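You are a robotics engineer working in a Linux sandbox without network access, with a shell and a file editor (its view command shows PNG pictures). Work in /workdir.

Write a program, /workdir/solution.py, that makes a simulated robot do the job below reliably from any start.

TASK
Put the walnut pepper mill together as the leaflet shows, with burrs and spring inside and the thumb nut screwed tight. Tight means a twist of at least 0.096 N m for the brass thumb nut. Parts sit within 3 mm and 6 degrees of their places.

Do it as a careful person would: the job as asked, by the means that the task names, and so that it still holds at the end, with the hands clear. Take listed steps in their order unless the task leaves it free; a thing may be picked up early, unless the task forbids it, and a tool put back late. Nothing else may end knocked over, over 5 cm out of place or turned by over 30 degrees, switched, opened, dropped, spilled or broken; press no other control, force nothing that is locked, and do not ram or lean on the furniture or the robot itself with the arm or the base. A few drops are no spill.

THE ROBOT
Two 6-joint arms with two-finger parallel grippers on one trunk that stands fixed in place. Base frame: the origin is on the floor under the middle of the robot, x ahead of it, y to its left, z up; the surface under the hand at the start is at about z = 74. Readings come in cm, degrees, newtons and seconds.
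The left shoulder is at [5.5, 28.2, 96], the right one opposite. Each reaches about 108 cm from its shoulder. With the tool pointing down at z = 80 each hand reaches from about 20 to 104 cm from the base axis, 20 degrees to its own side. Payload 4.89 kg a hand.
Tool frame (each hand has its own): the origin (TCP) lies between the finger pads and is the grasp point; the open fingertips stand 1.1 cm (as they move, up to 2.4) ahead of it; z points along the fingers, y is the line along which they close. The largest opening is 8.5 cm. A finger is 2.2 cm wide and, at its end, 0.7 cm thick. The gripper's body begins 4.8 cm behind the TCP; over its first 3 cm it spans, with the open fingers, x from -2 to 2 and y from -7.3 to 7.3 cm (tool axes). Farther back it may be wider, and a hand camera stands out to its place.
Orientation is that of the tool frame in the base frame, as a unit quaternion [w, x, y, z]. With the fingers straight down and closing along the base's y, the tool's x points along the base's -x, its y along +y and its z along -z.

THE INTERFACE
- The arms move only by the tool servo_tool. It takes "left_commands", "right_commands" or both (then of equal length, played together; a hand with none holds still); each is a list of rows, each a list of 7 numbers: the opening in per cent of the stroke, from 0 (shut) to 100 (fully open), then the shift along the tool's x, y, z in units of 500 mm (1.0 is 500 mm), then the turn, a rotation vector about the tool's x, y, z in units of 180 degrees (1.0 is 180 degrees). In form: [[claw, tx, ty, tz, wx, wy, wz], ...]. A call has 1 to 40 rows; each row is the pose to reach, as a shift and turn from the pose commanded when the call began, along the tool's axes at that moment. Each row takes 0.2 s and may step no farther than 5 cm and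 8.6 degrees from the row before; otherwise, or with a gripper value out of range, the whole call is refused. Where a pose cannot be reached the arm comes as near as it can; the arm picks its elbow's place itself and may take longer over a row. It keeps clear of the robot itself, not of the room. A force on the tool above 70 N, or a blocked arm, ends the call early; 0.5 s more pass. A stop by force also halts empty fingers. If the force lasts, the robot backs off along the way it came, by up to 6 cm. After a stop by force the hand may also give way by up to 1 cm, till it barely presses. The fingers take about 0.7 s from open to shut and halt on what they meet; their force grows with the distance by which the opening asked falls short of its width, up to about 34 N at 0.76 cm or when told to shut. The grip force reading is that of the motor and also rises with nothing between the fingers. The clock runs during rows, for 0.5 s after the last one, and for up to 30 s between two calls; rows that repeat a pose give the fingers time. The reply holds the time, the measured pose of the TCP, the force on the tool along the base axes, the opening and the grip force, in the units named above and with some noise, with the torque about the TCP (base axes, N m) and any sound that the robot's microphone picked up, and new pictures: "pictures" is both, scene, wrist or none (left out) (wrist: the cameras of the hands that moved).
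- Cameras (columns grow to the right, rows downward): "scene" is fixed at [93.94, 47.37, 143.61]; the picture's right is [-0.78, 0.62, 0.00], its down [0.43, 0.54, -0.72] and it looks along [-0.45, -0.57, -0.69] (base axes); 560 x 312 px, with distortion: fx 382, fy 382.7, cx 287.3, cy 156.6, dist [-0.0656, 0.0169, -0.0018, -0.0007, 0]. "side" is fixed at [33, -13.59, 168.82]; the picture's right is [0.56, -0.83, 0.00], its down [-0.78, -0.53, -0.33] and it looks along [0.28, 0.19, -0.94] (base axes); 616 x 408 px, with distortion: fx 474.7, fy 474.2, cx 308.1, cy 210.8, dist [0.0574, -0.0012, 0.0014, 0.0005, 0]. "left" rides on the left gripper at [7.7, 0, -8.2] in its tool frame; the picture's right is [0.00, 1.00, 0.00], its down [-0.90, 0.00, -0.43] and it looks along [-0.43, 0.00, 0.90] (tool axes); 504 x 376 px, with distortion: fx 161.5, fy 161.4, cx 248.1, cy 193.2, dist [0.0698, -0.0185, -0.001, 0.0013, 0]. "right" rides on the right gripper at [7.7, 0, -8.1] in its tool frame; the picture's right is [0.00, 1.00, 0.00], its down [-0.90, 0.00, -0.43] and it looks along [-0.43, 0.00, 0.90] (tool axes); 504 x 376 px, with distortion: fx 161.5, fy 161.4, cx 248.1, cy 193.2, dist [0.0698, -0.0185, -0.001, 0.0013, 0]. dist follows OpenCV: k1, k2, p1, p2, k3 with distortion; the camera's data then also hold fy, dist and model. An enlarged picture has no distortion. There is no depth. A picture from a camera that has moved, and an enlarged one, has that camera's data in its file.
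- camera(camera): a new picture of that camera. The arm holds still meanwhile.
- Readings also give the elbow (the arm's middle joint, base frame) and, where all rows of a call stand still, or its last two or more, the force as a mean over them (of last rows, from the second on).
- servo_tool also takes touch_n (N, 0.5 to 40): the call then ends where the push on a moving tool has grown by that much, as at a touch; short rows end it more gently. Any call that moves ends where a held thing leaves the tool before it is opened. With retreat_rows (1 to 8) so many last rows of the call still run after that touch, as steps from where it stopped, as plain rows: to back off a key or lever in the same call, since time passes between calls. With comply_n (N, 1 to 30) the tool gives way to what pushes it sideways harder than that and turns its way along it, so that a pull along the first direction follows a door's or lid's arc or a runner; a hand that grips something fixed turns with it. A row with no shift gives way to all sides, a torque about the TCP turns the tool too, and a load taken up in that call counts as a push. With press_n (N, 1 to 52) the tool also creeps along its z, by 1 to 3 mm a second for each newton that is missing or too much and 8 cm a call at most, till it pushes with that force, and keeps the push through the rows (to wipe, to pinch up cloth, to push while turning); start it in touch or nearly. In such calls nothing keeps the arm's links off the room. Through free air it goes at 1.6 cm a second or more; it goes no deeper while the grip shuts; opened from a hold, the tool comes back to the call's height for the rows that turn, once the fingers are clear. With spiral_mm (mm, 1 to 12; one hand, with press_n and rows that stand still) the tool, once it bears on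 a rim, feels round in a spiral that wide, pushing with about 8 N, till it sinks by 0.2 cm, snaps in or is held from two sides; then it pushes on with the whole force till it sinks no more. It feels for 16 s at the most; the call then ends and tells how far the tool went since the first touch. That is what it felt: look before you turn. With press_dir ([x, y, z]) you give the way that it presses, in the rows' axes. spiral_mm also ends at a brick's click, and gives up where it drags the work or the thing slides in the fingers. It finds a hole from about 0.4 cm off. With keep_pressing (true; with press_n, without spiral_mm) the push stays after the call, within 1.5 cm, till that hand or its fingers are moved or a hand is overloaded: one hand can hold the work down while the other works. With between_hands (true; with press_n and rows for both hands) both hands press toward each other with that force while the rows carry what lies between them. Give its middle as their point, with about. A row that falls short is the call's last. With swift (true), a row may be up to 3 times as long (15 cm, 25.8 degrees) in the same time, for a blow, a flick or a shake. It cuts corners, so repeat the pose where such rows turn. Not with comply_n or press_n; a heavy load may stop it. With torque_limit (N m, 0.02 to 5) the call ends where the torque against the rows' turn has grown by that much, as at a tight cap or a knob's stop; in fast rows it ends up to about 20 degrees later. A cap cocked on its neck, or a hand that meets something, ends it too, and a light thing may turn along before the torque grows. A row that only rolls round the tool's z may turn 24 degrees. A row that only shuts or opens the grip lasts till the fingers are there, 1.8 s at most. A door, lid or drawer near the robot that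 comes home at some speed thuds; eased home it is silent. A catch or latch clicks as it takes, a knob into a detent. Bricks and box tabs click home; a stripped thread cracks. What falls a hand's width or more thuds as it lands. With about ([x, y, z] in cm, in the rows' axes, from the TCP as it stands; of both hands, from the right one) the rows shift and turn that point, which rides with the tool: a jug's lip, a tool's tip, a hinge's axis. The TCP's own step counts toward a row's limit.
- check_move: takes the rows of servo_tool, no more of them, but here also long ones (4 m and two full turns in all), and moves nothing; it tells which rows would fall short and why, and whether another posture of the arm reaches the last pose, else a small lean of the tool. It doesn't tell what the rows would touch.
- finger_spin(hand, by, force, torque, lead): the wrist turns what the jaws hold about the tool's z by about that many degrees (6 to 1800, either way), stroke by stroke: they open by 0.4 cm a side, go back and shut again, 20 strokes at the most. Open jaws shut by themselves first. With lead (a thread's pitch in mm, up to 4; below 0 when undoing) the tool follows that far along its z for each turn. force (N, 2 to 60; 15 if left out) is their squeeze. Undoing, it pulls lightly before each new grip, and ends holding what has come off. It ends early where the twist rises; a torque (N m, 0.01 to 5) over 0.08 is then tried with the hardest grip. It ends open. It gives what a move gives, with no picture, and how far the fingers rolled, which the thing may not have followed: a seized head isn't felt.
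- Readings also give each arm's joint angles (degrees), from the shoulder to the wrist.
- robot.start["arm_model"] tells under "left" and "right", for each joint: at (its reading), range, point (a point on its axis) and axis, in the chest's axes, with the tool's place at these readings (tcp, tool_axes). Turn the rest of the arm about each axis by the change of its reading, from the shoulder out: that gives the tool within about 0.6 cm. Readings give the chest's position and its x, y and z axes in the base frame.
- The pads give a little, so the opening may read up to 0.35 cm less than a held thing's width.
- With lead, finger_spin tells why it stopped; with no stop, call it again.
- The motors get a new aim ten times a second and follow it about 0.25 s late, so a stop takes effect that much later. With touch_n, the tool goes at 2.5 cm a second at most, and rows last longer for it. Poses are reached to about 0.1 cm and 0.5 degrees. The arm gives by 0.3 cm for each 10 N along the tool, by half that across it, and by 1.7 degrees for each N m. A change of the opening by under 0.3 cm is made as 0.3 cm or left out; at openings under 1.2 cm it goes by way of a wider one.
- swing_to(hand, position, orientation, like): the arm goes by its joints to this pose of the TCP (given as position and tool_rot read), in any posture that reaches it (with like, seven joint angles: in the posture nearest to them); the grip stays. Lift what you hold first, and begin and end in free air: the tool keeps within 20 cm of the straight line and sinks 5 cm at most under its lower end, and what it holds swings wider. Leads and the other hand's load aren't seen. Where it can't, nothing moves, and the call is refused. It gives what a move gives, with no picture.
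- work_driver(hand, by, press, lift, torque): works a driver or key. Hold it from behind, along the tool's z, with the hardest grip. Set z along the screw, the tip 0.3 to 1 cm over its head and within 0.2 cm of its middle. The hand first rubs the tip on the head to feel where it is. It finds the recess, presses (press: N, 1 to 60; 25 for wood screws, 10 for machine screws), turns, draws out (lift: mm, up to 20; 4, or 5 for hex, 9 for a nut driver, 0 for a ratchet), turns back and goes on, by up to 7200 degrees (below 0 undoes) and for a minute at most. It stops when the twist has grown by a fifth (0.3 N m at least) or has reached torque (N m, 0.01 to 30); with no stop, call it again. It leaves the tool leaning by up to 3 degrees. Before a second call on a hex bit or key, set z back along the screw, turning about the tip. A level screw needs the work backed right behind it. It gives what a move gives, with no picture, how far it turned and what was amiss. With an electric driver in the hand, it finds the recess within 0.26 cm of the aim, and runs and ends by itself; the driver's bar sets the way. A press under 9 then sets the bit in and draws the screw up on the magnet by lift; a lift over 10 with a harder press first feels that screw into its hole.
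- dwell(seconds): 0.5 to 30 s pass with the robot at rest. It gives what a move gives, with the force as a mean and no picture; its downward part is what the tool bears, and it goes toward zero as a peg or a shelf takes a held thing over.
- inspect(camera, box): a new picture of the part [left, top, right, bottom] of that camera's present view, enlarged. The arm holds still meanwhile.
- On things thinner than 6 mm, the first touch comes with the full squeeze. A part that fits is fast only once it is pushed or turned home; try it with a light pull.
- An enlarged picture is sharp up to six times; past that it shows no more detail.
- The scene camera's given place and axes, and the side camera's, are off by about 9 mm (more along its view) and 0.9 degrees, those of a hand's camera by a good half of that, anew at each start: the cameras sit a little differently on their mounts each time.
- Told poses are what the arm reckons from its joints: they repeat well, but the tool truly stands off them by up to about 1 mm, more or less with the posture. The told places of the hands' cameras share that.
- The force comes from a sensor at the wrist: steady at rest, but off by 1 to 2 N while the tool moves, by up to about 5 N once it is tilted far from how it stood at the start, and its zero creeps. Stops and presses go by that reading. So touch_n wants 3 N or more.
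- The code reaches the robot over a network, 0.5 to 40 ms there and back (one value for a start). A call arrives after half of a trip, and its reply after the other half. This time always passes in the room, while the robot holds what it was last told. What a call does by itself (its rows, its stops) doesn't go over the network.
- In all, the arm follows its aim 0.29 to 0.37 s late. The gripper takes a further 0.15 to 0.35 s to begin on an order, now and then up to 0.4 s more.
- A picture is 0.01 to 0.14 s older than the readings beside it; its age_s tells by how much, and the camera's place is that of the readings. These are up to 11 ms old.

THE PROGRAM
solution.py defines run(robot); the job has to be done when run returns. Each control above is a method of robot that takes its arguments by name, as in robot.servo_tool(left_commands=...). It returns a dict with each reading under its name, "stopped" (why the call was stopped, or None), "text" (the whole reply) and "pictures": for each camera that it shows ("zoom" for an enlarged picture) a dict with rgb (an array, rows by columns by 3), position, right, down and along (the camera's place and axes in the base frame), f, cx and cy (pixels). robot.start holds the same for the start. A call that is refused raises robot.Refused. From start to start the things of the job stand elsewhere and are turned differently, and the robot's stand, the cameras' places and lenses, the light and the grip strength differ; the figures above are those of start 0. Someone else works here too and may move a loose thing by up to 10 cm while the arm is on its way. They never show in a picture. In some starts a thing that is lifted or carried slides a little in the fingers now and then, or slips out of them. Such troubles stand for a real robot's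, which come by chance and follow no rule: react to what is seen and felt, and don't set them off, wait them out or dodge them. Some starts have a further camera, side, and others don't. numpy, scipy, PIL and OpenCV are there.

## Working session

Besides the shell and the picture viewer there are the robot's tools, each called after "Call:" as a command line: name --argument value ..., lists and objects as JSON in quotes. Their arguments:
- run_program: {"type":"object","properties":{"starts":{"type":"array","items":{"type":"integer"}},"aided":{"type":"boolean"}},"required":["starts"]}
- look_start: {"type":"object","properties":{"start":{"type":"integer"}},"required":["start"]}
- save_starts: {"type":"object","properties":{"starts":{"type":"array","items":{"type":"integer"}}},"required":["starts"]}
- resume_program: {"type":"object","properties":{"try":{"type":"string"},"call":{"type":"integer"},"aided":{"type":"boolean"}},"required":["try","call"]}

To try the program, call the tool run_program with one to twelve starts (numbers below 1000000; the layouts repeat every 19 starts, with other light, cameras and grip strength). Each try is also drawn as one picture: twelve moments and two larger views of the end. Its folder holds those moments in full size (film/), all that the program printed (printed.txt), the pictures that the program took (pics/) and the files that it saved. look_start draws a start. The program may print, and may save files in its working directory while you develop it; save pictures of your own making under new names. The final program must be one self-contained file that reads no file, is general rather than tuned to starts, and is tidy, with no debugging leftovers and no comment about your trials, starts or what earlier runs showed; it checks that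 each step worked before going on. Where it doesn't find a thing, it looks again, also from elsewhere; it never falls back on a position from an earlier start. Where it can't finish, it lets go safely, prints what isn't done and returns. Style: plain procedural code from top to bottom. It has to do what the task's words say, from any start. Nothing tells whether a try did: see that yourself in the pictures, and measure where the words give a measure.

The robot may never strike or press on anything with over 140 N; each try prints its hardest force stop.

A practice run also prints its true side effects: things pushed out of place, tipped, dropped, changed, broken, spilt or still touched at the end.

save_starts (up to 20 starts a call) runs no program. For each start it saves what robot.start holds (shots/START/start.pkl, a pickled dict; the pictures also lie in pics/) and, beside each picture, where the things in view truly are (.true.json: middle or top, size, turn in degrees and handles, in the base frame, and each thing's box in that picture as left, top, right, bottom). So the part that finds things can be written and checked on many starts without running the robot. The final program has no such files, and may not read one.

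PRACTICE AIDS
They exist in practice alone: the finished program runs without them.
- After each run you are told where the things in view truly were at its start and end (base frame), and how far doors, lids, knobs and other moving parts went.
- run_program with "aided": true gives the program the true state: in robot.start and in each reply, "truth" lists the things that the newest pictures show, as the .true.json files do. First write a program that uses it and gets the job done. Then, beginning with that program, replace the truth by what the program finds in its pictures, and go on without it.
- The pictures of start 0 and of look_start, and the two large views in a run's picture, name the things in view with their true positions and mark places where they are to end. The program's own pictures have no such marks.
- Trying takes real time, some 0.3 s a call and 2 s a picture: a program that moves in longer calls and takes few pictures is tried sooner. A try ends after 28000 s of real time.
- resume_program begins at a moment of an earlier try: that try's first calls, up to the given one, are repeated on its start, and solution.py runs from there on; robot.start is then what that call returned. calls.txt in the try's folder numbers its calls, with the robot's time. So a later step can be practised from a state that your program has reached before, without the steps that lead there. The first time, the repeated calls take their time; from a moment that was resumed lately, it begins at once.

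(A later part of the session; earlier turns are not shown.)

Call:
run_program --starts '[200,201,202,203,204,205,206,207,208,209,210,211]'

```text
start 200: the program ran to its end; ended at 929 s after 434 calls; force stops 0; side effects: none; picture: runs/034_start200/film.png
truly, at the start (base frame, cm): mill foot middle [56.8, -29.7, 82.6], turned -94.0 degrees; white cone burr middle [53.0, -4.8, 76.0], turned 108.0 degrees; grey ring burr middle [44.4, 5.3, 74.9], turned 30.0 degrees; steel spring middle [65.6, -2.1, 76.4], turned -2.0 degrees; walnut barrel middle [59.1, 25.8, 79.6], turned 130.0 degrees; brass bearing disc middle [70.6, -29.2, 75.7], turned -90.0 degrees; walnut mill head middle [64.6, -9.6, 76.4], turned -38.0 degrees; brass crank middle [46.6, -26.1, 76.3], turned -177.0 degrees; brass thumb nut middle [55.2, -20.8, 76.1], turned 119.0 degrees; grey plastic board middle [60.8, -2.0, 74.6], turned -90.0 degrees; pepper mill leaflet middle [87.4, 1.7, 87.3], turned -90.0 degrees
truly, at the end (base frame, cm): mill foot middle [57.8, 3.8, 82.6], turned -129.0 degrees; white cone burr middle [57.8, 3.7, 77.4], turned -129.0 degrees; grey ring burr middle [57.8, 3.8, 77.5], turned -175.0 degrees; steel spring middle [57.8, 3.8, 79.4], turned -55.0 degrees; walnut barrel middle [57.8, 3.8, 81.0], turned 109.0 degrees; brass bearing disc middle [57.8, 3.8, 85.3], turned -54.0 degrees; walnut mill head middle [57.9, 3.8, 87.0], turned -14.0 degrees; brass crank middle [55.9, 5.3, 89.3], turned 140.0 degrees; brass thumb nut middle [57.8, 3.8, 90.1], turned 154.0 degrees; herb rub tin middle [33.8, 61.5, 75.2], turned -79.0 degrees; brown gift box right inner wall middle [34.5, 70.8, 74.1], turned to -0.0 degrees (shut 90.0, open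 0.0); brown gift box right wall top middle [34.5, 73.8, 74.1], turned to -0.0 degrees (shut 90.0, open 0.0); brown gift box right back ear middle [42.3, 77.8, 74.1], turned to 0.0 degrees (shut 90.0, open 0.0)
truly, parts that move: brown gift box right inner wall turns from 90 (shut) to 0 (open) degrees: -0 at the start, -0 to -0 on the way, -0 at the end; brown gift box right wall top turns from 90 (shut) to 0 (open) degrees: -0 at the start, -0 to -0 on the way, -0 at the end; brown gift box right back ear turns from 90 (shut) to 0 (open) degrees: 0 at the start, 0 to 0 on the way, 0 at the end
the cone is on
the ring is on
the spring is on
the barrel is on
the disc is on
the head is on
the crank is on
the nut stands a twist of 0.18 N m
the nut is on
the mill is put together

start 201: the program ran to its end; ended at 1096 s after 458 calls; force stops 0; side effects: none; picture: runs/034_start201/film.png
truly, at the start (base frame, cm): mill foot middle [84.1, 18.8, 82.6], turned -72.0 degrees; white cone burr middle [60.3, -6.9, 74.9], turned -79.0 degrees; grey ring burr middle [60.2, 7.1, 75.5], turned -56.0 degrees; steel spring middle [89.6, -10.2, 76.4], turned 11.0 degrees; walnut barrel middle [73.5, 27.5, 79.6], turned 123.0 degrees; brass bearing disc middle [78.4, 3.7, 75.7], turned 24.0 degrees; walnut mill head middle [81.5, -17.9, 76.4], turned -56.0 degrees; brass crank middle [65.1, -21.2, 76.3], turned -175.0 degrees; brass thumb nut middle [66.6, 0.7, 76.1], turned 119.0 degrees; grey plastic board middle [75.8, 3.0, 74.6], turned -90.0 degrees
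truly, at the end (base frame, cm): mill foot middle [69.0, -9.0, 82.6], turned 89.0 degrees; white cone burr middle [69.0, -9.0, 77.4], turned 177.0 degrees; grey ring burr middle [69.1, -9.0, 77.5], turned -80.0 degrees; steel spring middle [69.1, -9.0, 79.4], turned 111.0 degrees; walnut barrel middle [69.0, -9.0, 81.0], turned 78.0 degrees; brass bearing disc middle [69.0, -9.0, 85.3], turned 44.0 degrees; walnut mill head middle [69.1, -9.0, 87.0], turned -60.0 degrees; brass crank middle [71.4, -9.2, 89.3], turned -5.0 degrees; brass thumb nut middle [69.0, -9.0, 90.1], turned 69.0 degrees; herb rub tin middle [48.8, 66.5, 75.2], turned -79.0 degrees; brown gift box right inner wall middle [49.5, 75.8, 74.1], turned to -0.0 degrees (shut 90.0, open 0.0)
truly, parts that move: brown gift box right inner wall turns from 90 (shut) to 0 (open) degrees: -0 at the start, -0 to -0 on the way, -0 at the end
the cone is on
the ring is on
the spring is on
the barrel is on
the disc has slipped out of the fingers
the disc is on
the head is on
the crank is on
the nut stands a twist of 0.22 N m
the nut is on
the mill is put together

start 202: the program ran to its end; ended at 996 s after 389 calls; force stops 0; side effects: none; picture: runs/034_start202/film.png
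truly, at the start (base frame, cm): mill foot middle [57.5, -8.6, 82.6], turned -90.0 degrees; white cone burr middle [47.4, -28.9, 76.0], turned 136.0 degrees; grey ring burr middle [44.7, -3.3, 75.5], turned 88.0 degrees; steel spring middle [71.2, -3.7, 76.4], turned 161.0 degrees; walnut barrel middle [58.7, 14.3, 79.6], turned 51.0 degrees; brass bearing disc middle [66.1, -11.5, 75.7], turned 61.0 degrees; walnut mill head middle [66.7, -36.2, 76.4], turned -144.0 degrees; brass crank middle [50.3, -11.4, 76.3], turned -58.0 degrees; brass thumb nut middle [47.2, 1.4, 76.1], turned -165.0 degrees; grey plastic board middle [61.0, -8.6, 74.6], turned -90.0 degrees; pepper mill leaflet middle [87.5, -5.2, 87.3], turned -91.0 degrees
truly, at the end (base frame, cm): mill foot middle [57.6, -8.4, 82.6], turned -88.0 degrees; white cone burr middle [57.6, -8.4, 77.4], turned -178.0 degrees; grey ring burr middle [57.6, -8.5, 77.5], turned 96.0 degrees; steel spring middle [57.6, -8.5, 79.4], turned 75.0 degrees; walnut barrel middle [57.6, -8.4, 81.0], turned 41.0 degrees; brass bearing disc middle [57.6, -8.4, 85.3], turned 47.0 degrees; walnut mill head middle [57.6, -8.3, 87.0], turned -103.0 degrees; brass crank middle [57.7, -10.8, 89.3], turned -90.0 degrees; brass thumb nut middle [57.6, -8.4, 90.1], turned 167.0 degrees; herb rub tin middle [33.8, 56.5, 75.2], turned -79.0 degrees; brown gift box right inner wall middle [34.5, 65.8, 74.1], turned to -0.0 degrees (shut 90.0, open 0.0); brown gift box right back ear middle [42.3, 72.8, 74.1], turned to 0.0 degrees (shut 90.0, open 0.0); brown gift box right lid wing middle [50.2, 73.8, 74.1], turned to 0.0 degrees (shut 90.0, open 0.0)
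truly, parts that move: brown gift box right inner wall turns from 90 (shut) to 0 (open) degrees: -0 at the start, -0 to -0 on the way, -0 at the end; brown gift box right back ear turns from 90 (shut) to 0 (open) degrees: 0 at the start, 0 to 0 on the way, 0 at the end; brown gift box right lid wing turns from 90 (shut) to 0 (open) degrees: 0 at the start, 0 to 0 on the way, 0 at the end
the cone is on
the ring is on
the spring is on
the barrel is on
the disc is on
the head is on
the crank is on
the nut stands a twist of 0.21 N m
the nut is on
the mill is put together

start 203: the program ran to its end; ended at 1237 s after 457 calls; force stops 0; side effects: none; picture: runs/034_start203/film.png
truly, at the start (base frame, cm): mill foot middle [83.2, 11.7, 82.6], turned 102.0 degrees; white cone burr middle [65.8, 12.4, 76.0], turned 35.0 degrees; grey ring burr middle [59.6, 10.3, 74.9], turned -33.0 degrees; steel spring middle [74.3, 6.3, 76.4], turned -49.0 degrees; walnut barrel middle [66.9, 20.8, 79.6], turned -176.0 degrees; brass bearing disc middle [85.5, -7.2, 75.7], turned 108.0 degrees; walnut mill head middle [75.1, -10.6, 76.4], turned 174.0 degrees; brass crank middle [63.9, 1.0, 76.3], turned -153.0 degrees; brass thumb nut middle [59.2, -8.4, 74.9], turned 23.0 degrees; grey plastic board middle [75.8, -2.0, 74.6], turned -90.0 degrees
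truly, at the end (base frame, cm): mill foot middle [66.9, -6.2, 82.6], turned -82.0 degrees; white cone burr middle [66.9, -6.2, 77.4], turned -81.0 degrees; grey ring burr middle [66.9, -6.3, 77.5], turned 109.0 degrees; steel spring middle [66.9, -6.3, 79.4], turned -15.0 degrees; walnut barrel middle [66.8, -6.3, 81.0], turned 163.0 degrees; brass bearing disc middle [66.9, -6.3, 85.3], turned -127.0 degrees; walnut mill head middle [66.8, -6.3, 87.0], turned -178.0 degrees; brass crank middle [69.2, -5.9, 89.3], turned 6.0 degrees; brass thumb nut middle [66.9, -6.2, 90.1], turned 55.0 degrees; herb rub tin middle [48.8, 61.5, 75.2], turned -79.0 degrees; brown gift box right inner wall middle [49.5, 70.8, 74.1], turned to -0.0 degrees (shut 90.0, open 0.0); brown gift box right wall top middle [49.5, 73.8, 74.1], turned to -0.0 degrees (shut 90.0, open 0.0); brown gift box right outer wall middle [49.5, 76.9, 74.1], turned to -0.0 degrees (shut 90.0, open 0.0); brown gift box right front ear middle [41.7, 77.8, 74.1], turned to -0.0 degrees (shut 90.0, open 0.0)
truly, parts that move: brown gift box right inner wall turns from 90 (shut) to 0 (open) degrees: -0 at the start, -0 to -0 on the way, -0 at the end; brown gift box right wall top turns from 90 (shut) to 0 (open) degrees: -0 at the start, -0 to -0 on the way, -0 at the end; brown gift box right outer wall turns from 90 (shut) to 0 (open) degrees: -0 at the start, -0 to -0 on the way, -0 at the end; brown gift box right front ear turns from 90 (shut) to 0 (open) degrees: -0 at the start, -0 to -0 on the way, -0 at the end
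the cone is on
the ring is on
the spring can't be brought down to its seat with this grip
the spring is on
the barrel is on
the disc has slipped out of the fingers
the disc is on
the head is on
the crank is on
the nut stands a twist of 0.19 N m
the nut is on
the mill is put together

start 204: the program ran to its end; ended at 1268 s after 668 calls; force stops 0; side effects: none; picture: runs/034_start204/film.png
truly, at the start (base frame, cm): mill foot middle [67.3, 3.0, 82.6], turned -90.0 degrees; white cone burr middle [53.6, 4.7, 74.8], turned -14.0 degrees; grey ring burr middle [58.4, 15.0, 76.1], turned -164.0 degrees; steel spring middle [79.4, 6.9, 76.4], turned 69.0 degrees; walnut barrel middle [79.1, 28.9, 79.6], turned 49.0 degrees; brass bearing disc middle [82.1, -1.4, 75.7], turned -158.0 degrees; walnut mill head middle [79.1, -16.6, 76.4], turned 56.0 degrees; brass crank middle [56.7, -10.5, 76.3], turned 27.0 degrees; brass thumb nut middle [65.7, -12.4, 76.1], turned -113.0 degrees; grey plastic board middle [70.8, 3.0, 74.6], turned -90.0 degrees
truly, at the end (base frame, cm): mill foot middle [67.5, 2.9, 82.6], turned -93.0 degrees; white cone burr middle [67.5, 2.9, 77.4], turned 176.0 degrees; grey ring burr middle [67.5, 2.9, 77.5], turned -108.0 degrees; steel spring middle [67.6, 2.9, 79.4], turned 37.0 degrees; walnut barrel middle [67.5, 2.9, 81.0], turned 33.0 degrees; brass bearing disc middle [67.5, 2.9, 85.3], turned -130.0 degrees; walnut mill head middle [67.5, 2.9, 87.0], turned 84.0 degrees; brass crank middle [69.9, 2.8, 89.3], turned -4.0 degrees; brass thumb nut middle [67.5, 2.9, 90.1], turned -89.0 degrees; herb rub tin middle [43.8, 66.5, 75.2], turned -79.0 degrees; brown gift box right inner wall middle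 [44.5, 75.8, 74.1], turned to -0.0 degrees (shut 90.0, open 0.0)
truly, parts that move: brown gift box right inner wall turns from 90 (shut) to 0 (open) degrees: -0 at the start, -0 to -0 on the way, -0 at the end
the cone is on
the ring is on
the spring is on
the barrel is on
the disc is on
the head is on
the crank is on
the nut stands a twist of 0.13 N m
the nut stands a twist of 0.13 N m
the nut stands a twist of 0.15 N m
the nut is on
the mill is put together

start 205: the program ran to its end; ended at 1203 s after 463 calls; force stops 0; side effects: none; picture: runs/034_start205/film.png
truly, at the start (base frame, cm): mill foot middle [63.1, -13.1, 82.6], turned -54.0 degrees; white cone burr middle [52.9, -2.8, 76.0], turned -55.0 degrees; grey ring burr middle [54.6, -11.7, 76.1], turned -68.0 degrees; steel spring middle [76.3, -3.2, 76.4], turned 97.0 degrees; walnut barrel middle [64.6, 6.7, 79.6], turned -132.0 degrees; brass bearing disc middle [71.1, -18.1, 75.7], turned -91.0 degrees; walnut mill head middle [70.6, -39.9, 76.4], turned -58.0 degrees; brass crank middle [52.6, -17.4, 76.3], turned 30.0 degrees; brass thumb nut middle [57.6, -25.5, 76.1], turned -30.0 degrees; grey plastic board middle [65.8, -12.0, 74.6], turned -90.0 degrees
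truly, at the end (base frame, cm): mill foot middle [63.0, -13.0, 82.6], turned -55.0 degrees; white cone burr middle [63.0, -13.0, 77.4], turned -55.0 degrees; grey ring burr middle [63.1, -12.9, 77.5], turned 176.0 degrees; steel spring middle [63.0, -13.0, 79.4], turned 148.0 degrees; walnut barrel middle [63.0, -12.9, 81.0], turned -143.0 degrees; brass bearing disc middle [63.0, -13.0, 85.3], turned -99.0 degrees; walnut mill head middle [63.0, -13.0, 87.0], turned -26.0 degrees; brass crank middle [65.0, -11.5, 89.3], turned 35.0 degrees; brass thumb nut middle [63.0, -13.0, 90.1], turned -16.0 degrees; herb rub tin middle [38.8, 51.5, 75.2], turned -79.0 degrees; brown gift box right inner wall middle [39.5, 60.8, 74.1], turned to -0.0 degrees (shut 90.0, open 0.0); brown gift box right back ear middle [47.2, 67.8, 74.1], turned to 0.0 degrees (shut 90.0, open 0.0); brown gift box right lid wing middle [55.2, 68.8, 74.1], turned to 0.0 degrees (shut 90.0, open 0.0); brown gift box back wall middle [47.4, 78.0, 74.1], turned to -0.0 degrees (shut 90.0, open 0.0)
truly, parts that move: brown gift box right inner wall turns from 90 (shut) to 0 (open) degrees: -0 at the start, -0 to -0 on the way, -0 at the end; brown gift box right outer wall turns from 90 (shut) to 0 (open) degrees: -0 at the start, -0 to -0 on the way, -0 at the end; brown gift box right lid wing turns from 90 (shut) to 0 (open) degrees: 0 at the start, 0 to 0 on the way, 0 at the end; brown gift box right front ear turns from 90 (shut) to 0 (open) degrees: -0 at the start, -0 to -0 on the way, -0 at the end; brown gift box right back ear turns from 90 (shut) to 0 (open) degrees: 0 at the start, 0 to 0 on the way, 0 at the end; brown gift box back wall turns from 90 (shut) to 0 (open) degrees: -0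 at the start, -0 to -0 on the way, -0 at the end
the cone is on
the ring is on
the spring has slipped out of the fingers
the spring is on
the barrel is on
the disc has slipped out of the fingers
the disc is on
the head is on
the crank is on
the nut is not where it was seen
the nut stands a twist of 0.21 N m
the nut is on
the mill is put together

start 206: the program ran to its end; ended at 1247 s after 551 calls; force stops 0; side effects: none; picture: runs/034_start206/film.png
truly, at the start (base frame, cm): mill foot middle [67.3, -2.0, 82.6], turned -90.0 degrees; white cone burr middle [55.8, 8.1, 75.0], turned 83.0 degrees; grey ring burr middle [65.5, 6.8, 76.1], turned 31.0 degrees; steel spring middle [76.9, -9.4, 76.4], turned 105.0 degrees; walnut barrel middle [71.8, 23.6, 79.6], turned 117.0 degrees; brass bearing disc middle [76.6, -1.6, 75.7], turned -30.0 degrees; walnut mill head middle [74.7, -27.4, 76.4], turned 28.0 degrees; brass crank middle [59.3, -22.9, 76.3], turned -27.0 degrees; brass thumb nut middle [59.2, -11.6, 76.1], turned 28.0 degrees; grey plastic board middle [70.8, -2.0, 74.6], turned -90.0 degrees; pepper mill leaflet middle [96.5, 2.7, 87.3], turned -91.0 degrees
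truly, at the end (base frame, cm): mill foot middle [67.3, -2.1, 82.6], turned -88.0 degrees; white cone burr middle [67.3, -2.1, 77.4], turned -178.0 degrees; grey ring burr middle [67.4, -2.1, 77.5], turned 61.0 degrees; steel spring middle [67.4, -2.1, 79.4], turned 107.0 degrees; walnut barrel middle [67.4, -2.2, 81.0], turned 119.0 degrees; brass bearing disc middle [67.3, -2.1, 85.3], turned -44.0 degrees; walnut mill head middle [67.3, -2.1, 87.0], turned 59.0 degrees; brass crank middle [67.3, 0.3, 89.3], turned 91.0 degrees; brass thumb nut middle [67.3, -2.1, 90.1], turned 61.0 degrees; herb rub tin middle [43.8, 61.5, 75.2], turned -79.0 degrees; brown gift box right inner wall middle [44.5, 70.8, 74.1], turned to -0.0 degrees (shut 90.0, open 0.0); brown gift box right wall top middle [44.5, 73.8, 74.1], turned to -0.0 degrees (shut 90.0, open 0.0); brown gift box right outer wall middle [44.5, 76.9, 74.1], turned to -0.0 degrees (shut 90.0, open 0.0); brown gift box right back ear middle [52.3, 77.8, 74.1], turned to 0.0 degrees (shut 90.0, open 0.0)
truly, parts that move: brown gift box right inner wall turns from 90 (shut) to 0 (open) degrees: -0 at the start, -0 to -0 on the way, -0 at the end; brown gift box right wall top turns from 90 (shut) to 0 (open) degrees: -0 at the start, -0 to -0 on the way, -0 at the end; brown gift box right outer wall turns from 90 (shut) to 0 (open) degrees: -0 at the start, -0 to -0 on the way, -0 at the end; brown gift box right back ear turns from 90 (shut) to 0 (open) degrees: 0 at the start, 0 to 0 on the way, 0 at the end
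the cone is not where it was seen
the cone is on
the ring is on
the spring is on
the barrel is on
the disc is on
the head is on
the crank has slipped out of the fingers
the crank is on
the nut stands a twist of 0.20 N m
the nut is on
the mill is put together

start 207: the program ran to its end; ended at 870 s after 366 calls; force stops 0; side effects: none; picture: runs/034_start207/film.png
truly, at the start (base frame, cm): mill foot middle [61.7, -4.2, 82.6], turned -69.0 degrees; white cone burr middle [58.4, -15.9, 76.0], turned 2.0 degrees; grey ring burr middle [52.6, -6.6, 76.1], turned -118.0 degrees; steel spring middle [66.5, -14.7, 76.4], turned 73.0 degrees; walnut barrel middle [56.8, 23.4, 79.6], turned 77.0 degrees; brass bearing disc middle [72.8, 1.1, 75.7], turned -23.0 degrees; walnut mill head middle [72.9, -22.0, 76.4], turned -54.0 degrees; brass crank middle [54.9, -18.2, 76.3], turned 95.0 degrees; brass thumb nut middle [55.0, 14.0, 76.1], turned -123.0 degrees; grey plastic board middle [65.8, -2.0, 74.6], turned -90.0 degrees; pepper mill leaflet middle [91.7, -5.6, 87.3], turned -91.0 degrees
truly, at the end (base frame, cm): mill foot middle [61.5, -4.3, 82.6], turned -66.0 degrees; white cone burr middle [61.5, -4.3, 77.4], turned 112.0 degrees; grey ring burr middle [61.5, -4.2, 77.5], turned -171.0 degrees; steel spring middle [61.5, -4.2, 79.4], turned 67.0 degrees; walnut barrel middle [61.5, -4.3, 81.0], turned 24.0 degrees; brass bearing disc middle [61.4, -4.3, 85.3], turned 5.0 degrees; walnut mill head middle [61.5, -4.3, 87.0], turned -28.0 degrees; brass crank middle [63.7, -3.4, 89.3], turned 20.0 degrees; brass thumb nut middle [61.5, -4.3, 90.1], turned -115.0 degrees; herb rub tin middle [38.8, 61.5, 75.2], turned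 -79.0 degrees; brown gift box right inner wall middle [39.5, 70.8, 74.1], turned to -0.0 degrees (shut 90.0, open 0.0); brown gift box right wall top middle [39.5, 73.8, 74.1], turned to -0.0 degrees (shut 90.0, open 0.0); brown gift box right outer wall middle [39.5, 76.9, 74.1], turned to -0.0 degrees (shut 90.0, open 0.0); brown gift box right back ear middle [47.3, 77.8, 74.1], turned to 0.0 degrees (shut 90.0, open 0.0)
truly, parts that move: brown gift box right inner wall turns from 90 (shut) to 0 (open) degrees: -0 at the start, -0 to -0 on the way, -0 at the end; brown gift box right wall top turns from 90 (shut) to 0 (open) degrees: -0 at the start, -0 to -0 on the way, -0 at the end; brown gift box right outer wall turns from 90 (shut) to 0 (open) degrees: -0 at the start, -0 to -0 on the way, -0 at the end; brown gift box right back ear turns from 90 (shut) to 0 (open) degrees: 0 at the start, 0 to 0 on the way, 0 at the end
the cone is on
the ring is on
the spring is on
the barrel is on
the disc is on
the head is on
the crank is on
the nut stands a twist of 0.22 N m
the nut is on
the mill is put together

start 208: the program ran to its end; ended at 1217 s after 505 calls; force stops 0; side effects: none; picture: runs/034_start208/film.png
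truly, at the start (base frame, cm): mill foot middle [69.2, 7.9, 82.6], turned -57.0 degrees; white cone burr middle [43.7, 0.1, 74.8], turned -139.0 degrees; grey ring burr middle [55.6, 2.6, 76.1], turned 93.0 degrees; steel spring middle [73.6, -16.1, 76.4], turned -178.0 degrees; walnut barrel middle [40.5, 5.9, 76.7], turned -90.0 degrees; brass bearing disc middle [71.0, -2.3, 75.7], turned 113.0 degrees; walnut mill head middle [65.3, -13.6, 76.4], turned -73.0 degrees; brass crank middle [52.5, -36.6, 75.1], turned 159.0 degrees; brass thumb nut middle [51.9, -11.1, 76.1], turned -32.0 degrees; grey plastic board middle [60.8, -7.0, 74.6], turned -90.0 degrees; herb rub tin middle [33.8, 56.5, 75.2], turned -79.0 degrees; pepper mill leaflet middle [87.6, -2.9, 87.3], turned -88.0 degrees
truly, at the end (base frame, cm): mill foot middle [69.3, 7.8, 82.6], turned -56.0 degrees; white cone burr middle [69.3, 7.7, 77.4], turned -147.0 degrees; grey ring burr middle [69.3, 7.7, 77.5], turned 26.0 degrees; steel spring middle [69.3, 7.7, 79.4], turned -49.0 degrees; walnut barrel middle [69.3, 7.8, 81.0], turned 41.0 degrees; brass bearing disc middle [69.3, 7.7, 85.3], turned 112.0 degrees; walnut mill head middle [69.2, 7.8, 87.0], turned -26.0 degrees; brass crank middle [70.7, 5.8, 89.3], turned -56.0 degrees; brass thumb nut middle [69.3, 7.8, 90.1], turned -5.0 degrees; herb rub tin middle [33.8, 56.5, 75.2], turned -79.0 degrees; brown gift box right inner wall middle [34.5, 65.8, 74.1], turned to -0.0 degrees (shut 90.0, open 0.0); brown gift box right wall top middle [34.5, 68.8, 74.1], turned to -0.0 degrees (shut 90.0, open 0.0); brown gift box right back ear middle [42.2, 72.8, 74.1], turned to 0.0 degrees (shut 90.0, open 0.0); brown gift box right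 lid wing middle [50.2, 73.8, 74.1], turned to 0.0 degrees (shut 90.0, open 0.0); brown gift box right outer wall middle [34.5, 71.9, 74.1], turned to -0.0 degrees (shut 90.0, open 0.0)
truly, parts that move: brown gift box right inner wall turns from 90 (shut) to 0 (open) degrees: -0 at the start, -0 to -0 on the way, -0 at the end; brown gift box right wall top turns from 90 (shut) to 0 (open) degrees: -0 at the start, -0 to -0 on the way, -0 at the end; brown gift box right back ear turns from 90 (shut) to 0 (open) degrees: 0 at the start, 0 to 0 on the way, 0 at the end; brown gift box right lid wing turns from 90 (shut) to 0 (open) degrees: 0 at the start, 0 to 0 on the way, 0 at the end; brown gift box right outer wall turns from 90 (shut) to 0 (open) degrees: -0 at the start, -0 to -0 on the way, -0 at the end
the cone is on
the ring is on
the spring is on
the barrel is on
the disc is on
the head is on
the crank has slipped out of the fingers
the crank has slipped out of the fingers
the crank is on
the nut stands a twist of 0.17 N m
the nut is on
the mill is put together

start 209: the program ran to its end; ended at 985 s after 357 calls; force stops 0; side effects: none; picture: runs/034_start209/film.png
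truly, at the start (base frame, cm): mill foot middle [61.8, -2.1, 82.6], turned 85.0 degrees; white cone burr middle [59.4, -17.4, 76.0], turned -50.0 degrees; grey ring burr middle [53.1, 5.6, 76.1], turned 170.0 degrees; steel spring middle [64.0, -17.7, 76.4], turned -45.0 degrees; walnut barrel middle [57.3, 18.5, 79.6], turned 161.0 degrees; brass bearing disc middle [75.5, -15.3, 75.7], turned -63.0 degrees; walnut mill head middle [66.0, -25.6, 76.4], turned -66.0 degrees; brass crank middle [49.6, -15.1, 75.1], turned 100.0 degrees; brass thumb nut middle [56.1, -5.4, 76.1], turned -23.0 degrees; grey plastic board middle [65.8, -7.0, 74.6], turned -90.0 degrees
truly, at the end (base frame, cm): mill foot middle [61.6, -2.1, 82.6], turned 86.0 degrees; white cone burr middle [61.7, -2.2, 77.4], turned -4.0 degrees; grey ring burr middle [61.7, -2.2, 77.5], turned 11.0 degrees; steel spring middle [61.6, -2.2, 79.4], turned -82.0 degrees; walnut barrel middle [61.7, -2.1, 81.0], turned 169.0 degrees; brass bearing disc middle [61.7, -2.2, 85.3], turned -50.0 degrees; walnut mill head middle [61.7, -2.2, 87.0], turned -42.0 degrees; brass crank middle [61.8, 0.3, 89.3], turned 85.0 degrees; brass thumb nut middle [61.6, -2.1, 90.1], turned -82.0 degrees; herb rub tin middle [38.8, 56.5, 75.2], turned -79.0 degrees; brown gift box right inner wall middle [39.5, 65.8, 74.1], turned to -0.0 degrees (shut 90.0, open 0.0); brown gift box right wall top middle [39.5, 68.8, 74.1], turned to -0.0 degrees (shut 90.0, open 0.0); brown gift box right outer wall middle [39.5, 71.9, 74.1], turned to -0.0 degrees (shut 90.0, open 0.0); brown gift box right back ear middle [47.3, 72.8, 74.1], turned to 0.0 degrees (shut 90.0, open 0.0); brown gift box right lid wing middle [55.2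, 73.8, 74.1], turned to 0.0 degrees (shut 90.0, open 0.0); brown gift box right front ear middle [31.7, 72.8, 74.1], turned to -0.0 degrees (shut 90.0, open 0.0)
truly, parts that move: brown gift box right inner wall turns from 90 (shut) to 0 (open) degrees: -0 at the start, -0 to -0 on the way, -0 at the end; brown gift box right wall top turns from 90 (shut) to 0 (open) degrees: -0 at the start, -0 to -0 on the way, -0 at the end; brown gift box right outer wall turns from 90 (shut) to 0 (open) degrees: -0 at the start, -0 to -0 on the way, -0 at the end; brown gift box right back ear turns from 90 (shut) to 0 (open) degrees: 0 at the start, 0 to 0 on the way, 0 at the end; brown gift box right lid wing turns from 90 (shut) to 0 (open) degrees: 0 at the start, 0 to 0 on the way, 0 at the end; brown gift box right front ear turns from 90 (shut) to 0 (open) degrees: -0 at the start, -0 to -0 on the way, -0 at the end
the cone is on
the ring is not where it was seen
the ring is on
the spring is on
the barrel is on
the disc is on
the head is on
the crank is on
the nut stands a twist of 0.20 N m
the nut is on
the mill is put together

start 210: the program ran to its end; ended at 898 s after 352 calls; force stops 0; side effects: none; picture: runs/034_start210/film.png
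truly, at the start (base frame, cm): mill foot middle [70.8, 15.9, 82.6], turned 173.0 degrees; white cone burr middle [50.0, 13.2, 76.0], turned -64.0 degrees; grey ring burr middle [43.4, 0.5, 74.9], turned 37.0 degrees; steel spring middle [62.9, -1.6, 76.4], turned 87.0 degrees; walnut barrel middle [65.9, 26.1, 79.6], turned 100.0 degrees; brass bearing disc middle [69.3, 2.4, 75.7], turned -41.0 degrees; walnut mill head middle [61.3, -22.9, 76.4], turned -17.0 degrees; brass crank middle [55.0, 8.0, 76.3], turned -33.0 degrees; brass thumb nut middle [43.4, 12.1, 74.9], turned -17.0 degrees; grey plastic board middle [60.9, 4.5, 74.6], turned -90.0 degrees; herb rub tin middle [33.8, 66.5, 75.2], turned -79.0 degrees
truly, at the end (base frame, cm): mill foot middle [54.2, -1.7, 82.6], turned -59.0 degrees; white cone burr middle [54.2, -1.7, 77.4], turned -59.0 degrees; grey ring burr middle [54.2, -1.7, 77.5], turned 26.0 degrees; steel spring middle [54.2, -1.7, 79.4], turned 119.0 degrees; walnut barrel middle [54.2, -1.8, 81.0], turned 86.0 degrees; brass bearing disc middle [54.2, -1.8, 85.3], turned -36.0 degrees; walnut mill head middle [54.3, -1.7, 87.0], turned -1.0 degrees; brass crank middle [52.2, -3.0, 89.3], turned -149.0 degrees; brass thumb nut middle [54.2, -1.7, 90.1], turned -1.0 degrees; herb rub tin middle [33.8, 66.5, 75.2], turned -79.0 degrees; brown gift box right inner wall middle [34.5, 75.8, 74.1], turned to -0.0 degrees (shut 90.0, open 0.0)
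truly, parts that move: brown gift box right inner wall turns from 90 (shut) to 0 (open) degrees: -0 at the start, -0 to -0 on the way, -0 at the end
the cone is on
the ring is on
the spring is on
the barrel is on
the disc is on
the head is on
the crank is on
the nut stands a twist of 0.20 N m
the nut is on
the mill is put together

start 211: the program ran to its end; ended at 856 s after 344 calls; force stops 0; side effects: none; picture: runs/034_start211/film.png
truly, at the start (base frame, cm): mill foot middle [66.6, 17.9, 82.6], turned 52.0 degrees; white cone burr middle [58.7, 18.5, 76.0], turned 18.0 degrees; grey ring burr middle [55.0, 13.8, 75.5], turned 126.0 degrees; steel spring middle [75.9, 15.6, 76.4], turned 28.0 degrees; walnut barrel middle [70.2, 31.3, 79.6], turned -100.0 degrees; brass bearing disc middle [79.3, 5.8, 75.7], turned 90.0 degrees; walnut mill head middle [70.3, -5.9, 76.4], turned 146.0 degrees; brass crank middle [60.4, -12.3, 76.3], turned -158.0 degrees; brass thumb nut middle [56.7, 5.7, 76.1], turned -28.0 degrees; grey plastic board middle [70.5, 9.6, 74.6], turned -90.0 degrees
truly, at the end (base frame, cm): mill foot middle [66.5, 17.8, 82.6], turned 52.0 degrees; white cone burr middle [66.5, 17.8, 77.4], turned -37.0 degrees; grey ring burr middle [66.4, 17.8, 77.5], turned 122.0 degrees; steel spring middle [66.4, 17.8, 79.4], turned -42.0 degrees; walnut barrel middle [66.5, 17.8, 81.0], turned -112.0 degrees; brass bearing disc middle [66.5, 17.8, 85.3], turned 93.0 degrees; walnut mill head middle [66.5, 17.8, 87.0], turned 168.0 degrees; brass crank middle [64.6, 19.3, 89.3], turned 141.0 degrees; brass thumb nut middle [66.5, 17.8, 90.1], turned 9.0 degrees; herb rub tin middle [43.8, 71.5, 75.2], turned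 -79.0 degrees
the cone is on
the ring is on
the spring is on
the barrel is on
the disc is on
the head is on
the crank is on
the nut stands a twist of 0.19 N m
the nut is on
the mill is put together
```

```bash
cd /workdir/runs; grep -H "slipped" 02[7-9]_start*/printed.txt | cut -c1-100; head -5 034_start201/calls.txt | cut -c1-300; grep -n -B4 -A2 "dwell" 034_start201/calls.txt | head -20 | cut -c1-220
```

```text
027_start61/printed.txt:399 #181 the disc has slipped out of the fingers
027_start61/printed.txt:545 #242 the head has slipped out of the fingers
027_start62/printed.txt:293 #101 the mill has slipped out of the fingers
027_start63/printed.txt:388 #159 the barrel has slipped out of the fingers
027_start64/printed.txt:237 #102 the spring has slipped out of the fingers
027_start64/printed.txt:477 #202 the disc has slipped out of the fingers
027_start81/printed.txt:354 #160 the disc has slipped out of the fingers
027_start81/printed.txt:584 #253 the crank has slipped out of the fingers
027_start81/printed.txt:695 #286 the crank has slipped out of the fingers
028_start100/printed.txt:176 #73 the ring has slipped out of the fingers
028_start62/printed.txt:414 #170 the barrel has slipped out of the fingers
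028_start62/printed.txt:904 #361 the nut has slipped out of the fingers
028_start68/printed.txt:108 #42 the cone has slipped out of the fingers
028_start68/printed.txt:233 #79 the cone has slipped out of the fingers
028_start68/printed.txt:905 #405 the nut has slipped out of the fingers
028_start68/printed.txt:1030 #444 the nut has slipped out of the fingers
028_start68/printed.txt:1140 #479 the nut has slipped out of the fingers
028_start68/printed.txt:1614 #578 the nut has slipped out of the fingers
028_start70/printed.txt:452 #180 the barrel has slipped out of the fingers
028_start70/printed.txt:1020 #357 the nut has slipped out of the fingers
028_start71/printed.txt:626 #281 the nut has slipped out of the fingers
029_start79/printed.txt:225 #89 the ring has slipped out of the fingers
029_start83/printed.txt:613 #273 the nut has slipped out of the fingers
029_start94/printed.txt:408 #168 the barrel has slipped out of the fingers
029_start94/printed.txt:685 #283 the head has slipped out of the fingers
029_start94/printed.txt:858 #347 the crank has slipped out of the fingers
1 1.3 s servo_tool
2 3.1 s servo_tool
3 4.1 s servo_tool
4 5.5 s servo_tool
5 6.7 s servo_tool
204-204 470.6 s servo_tool
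205-205 470.6 s inspect
206-206 474.0 s servo_tool
207-207 474.5 s servo_tool
208:208 476.1 s dwell
209-209 477.6 s servo_tool
210-210 481.5 s servo_tool
--
366-366 982.6 s finger_spin
367-367 983.9 s servo_tool
368-368 986.5 s servo_tool
369-369 987.5 s servo_tool
370:370 988.5 s dwell
371:371 989.5 s dwell
372:372 990.5 s dwell
373:373 991.6 s dwell
374:374 992.6 s dwell
375:375 993.6 s dwell
376-376 995.2 s servo_tool
377-377 996.2 s servo_tool
```

View /workdir/runs/034_start204/film.png

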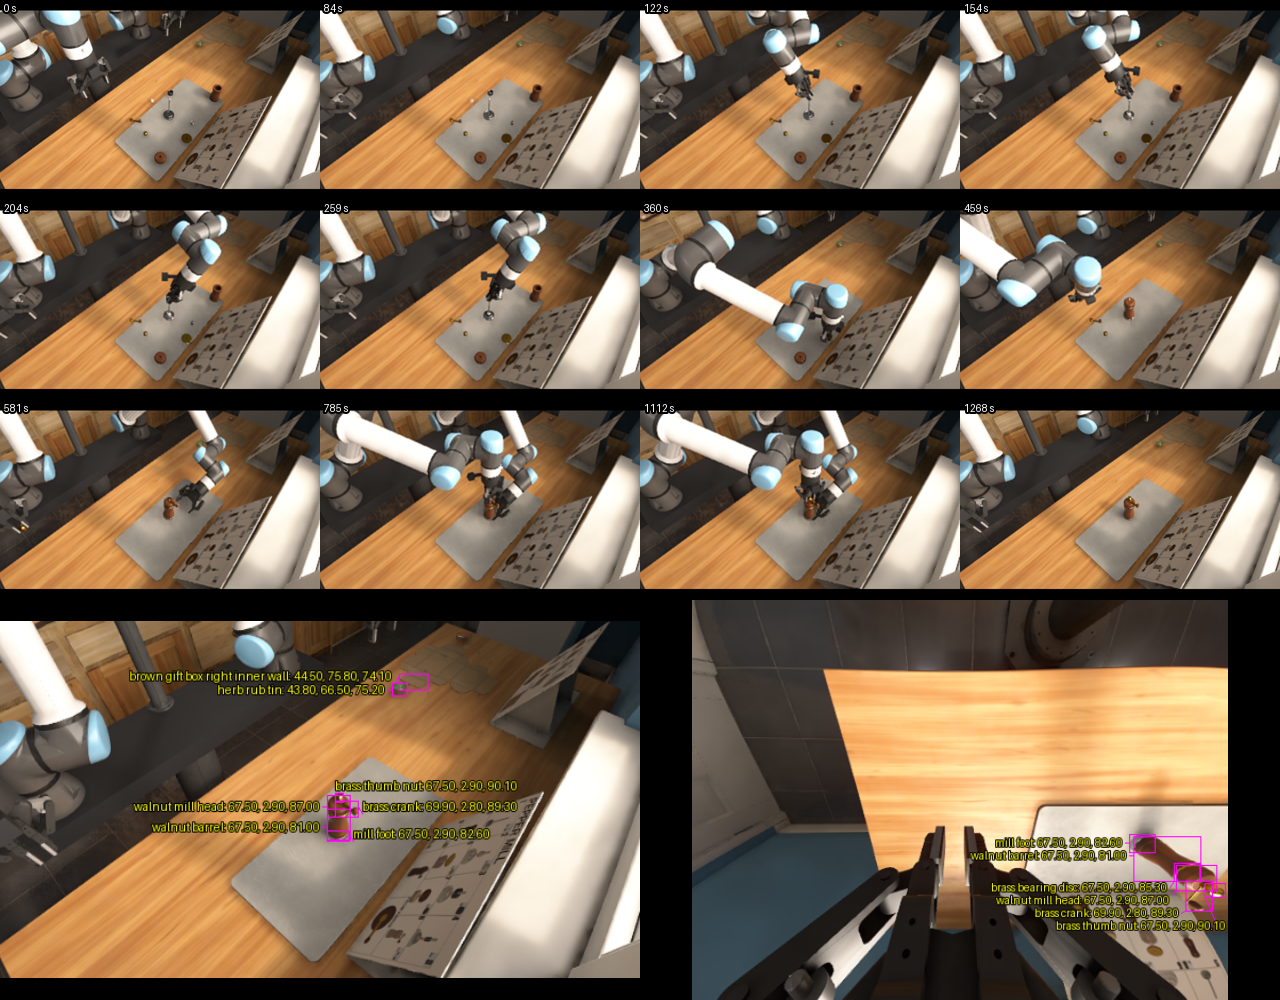

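```bash
cd /workdir; ls; wc -l solution.py; cd dev; cat mk.sh; for f in p[0-9]_*.py; do cmp $f bak34/$f; done; md5sum ../solution.py; ls ../ | head -50
```

```text
dev
dump.py
pics
runs
shots
solution.py
start0
1843 solution.py
#!/bin/bash
cd /workdir/dev; cat "$@" > ../solution.py
bc1ae26ebbd18e9c023012aae2061459  ../solution.py
dev
dump.py
pics
runs
shots
solution.py
start0
```

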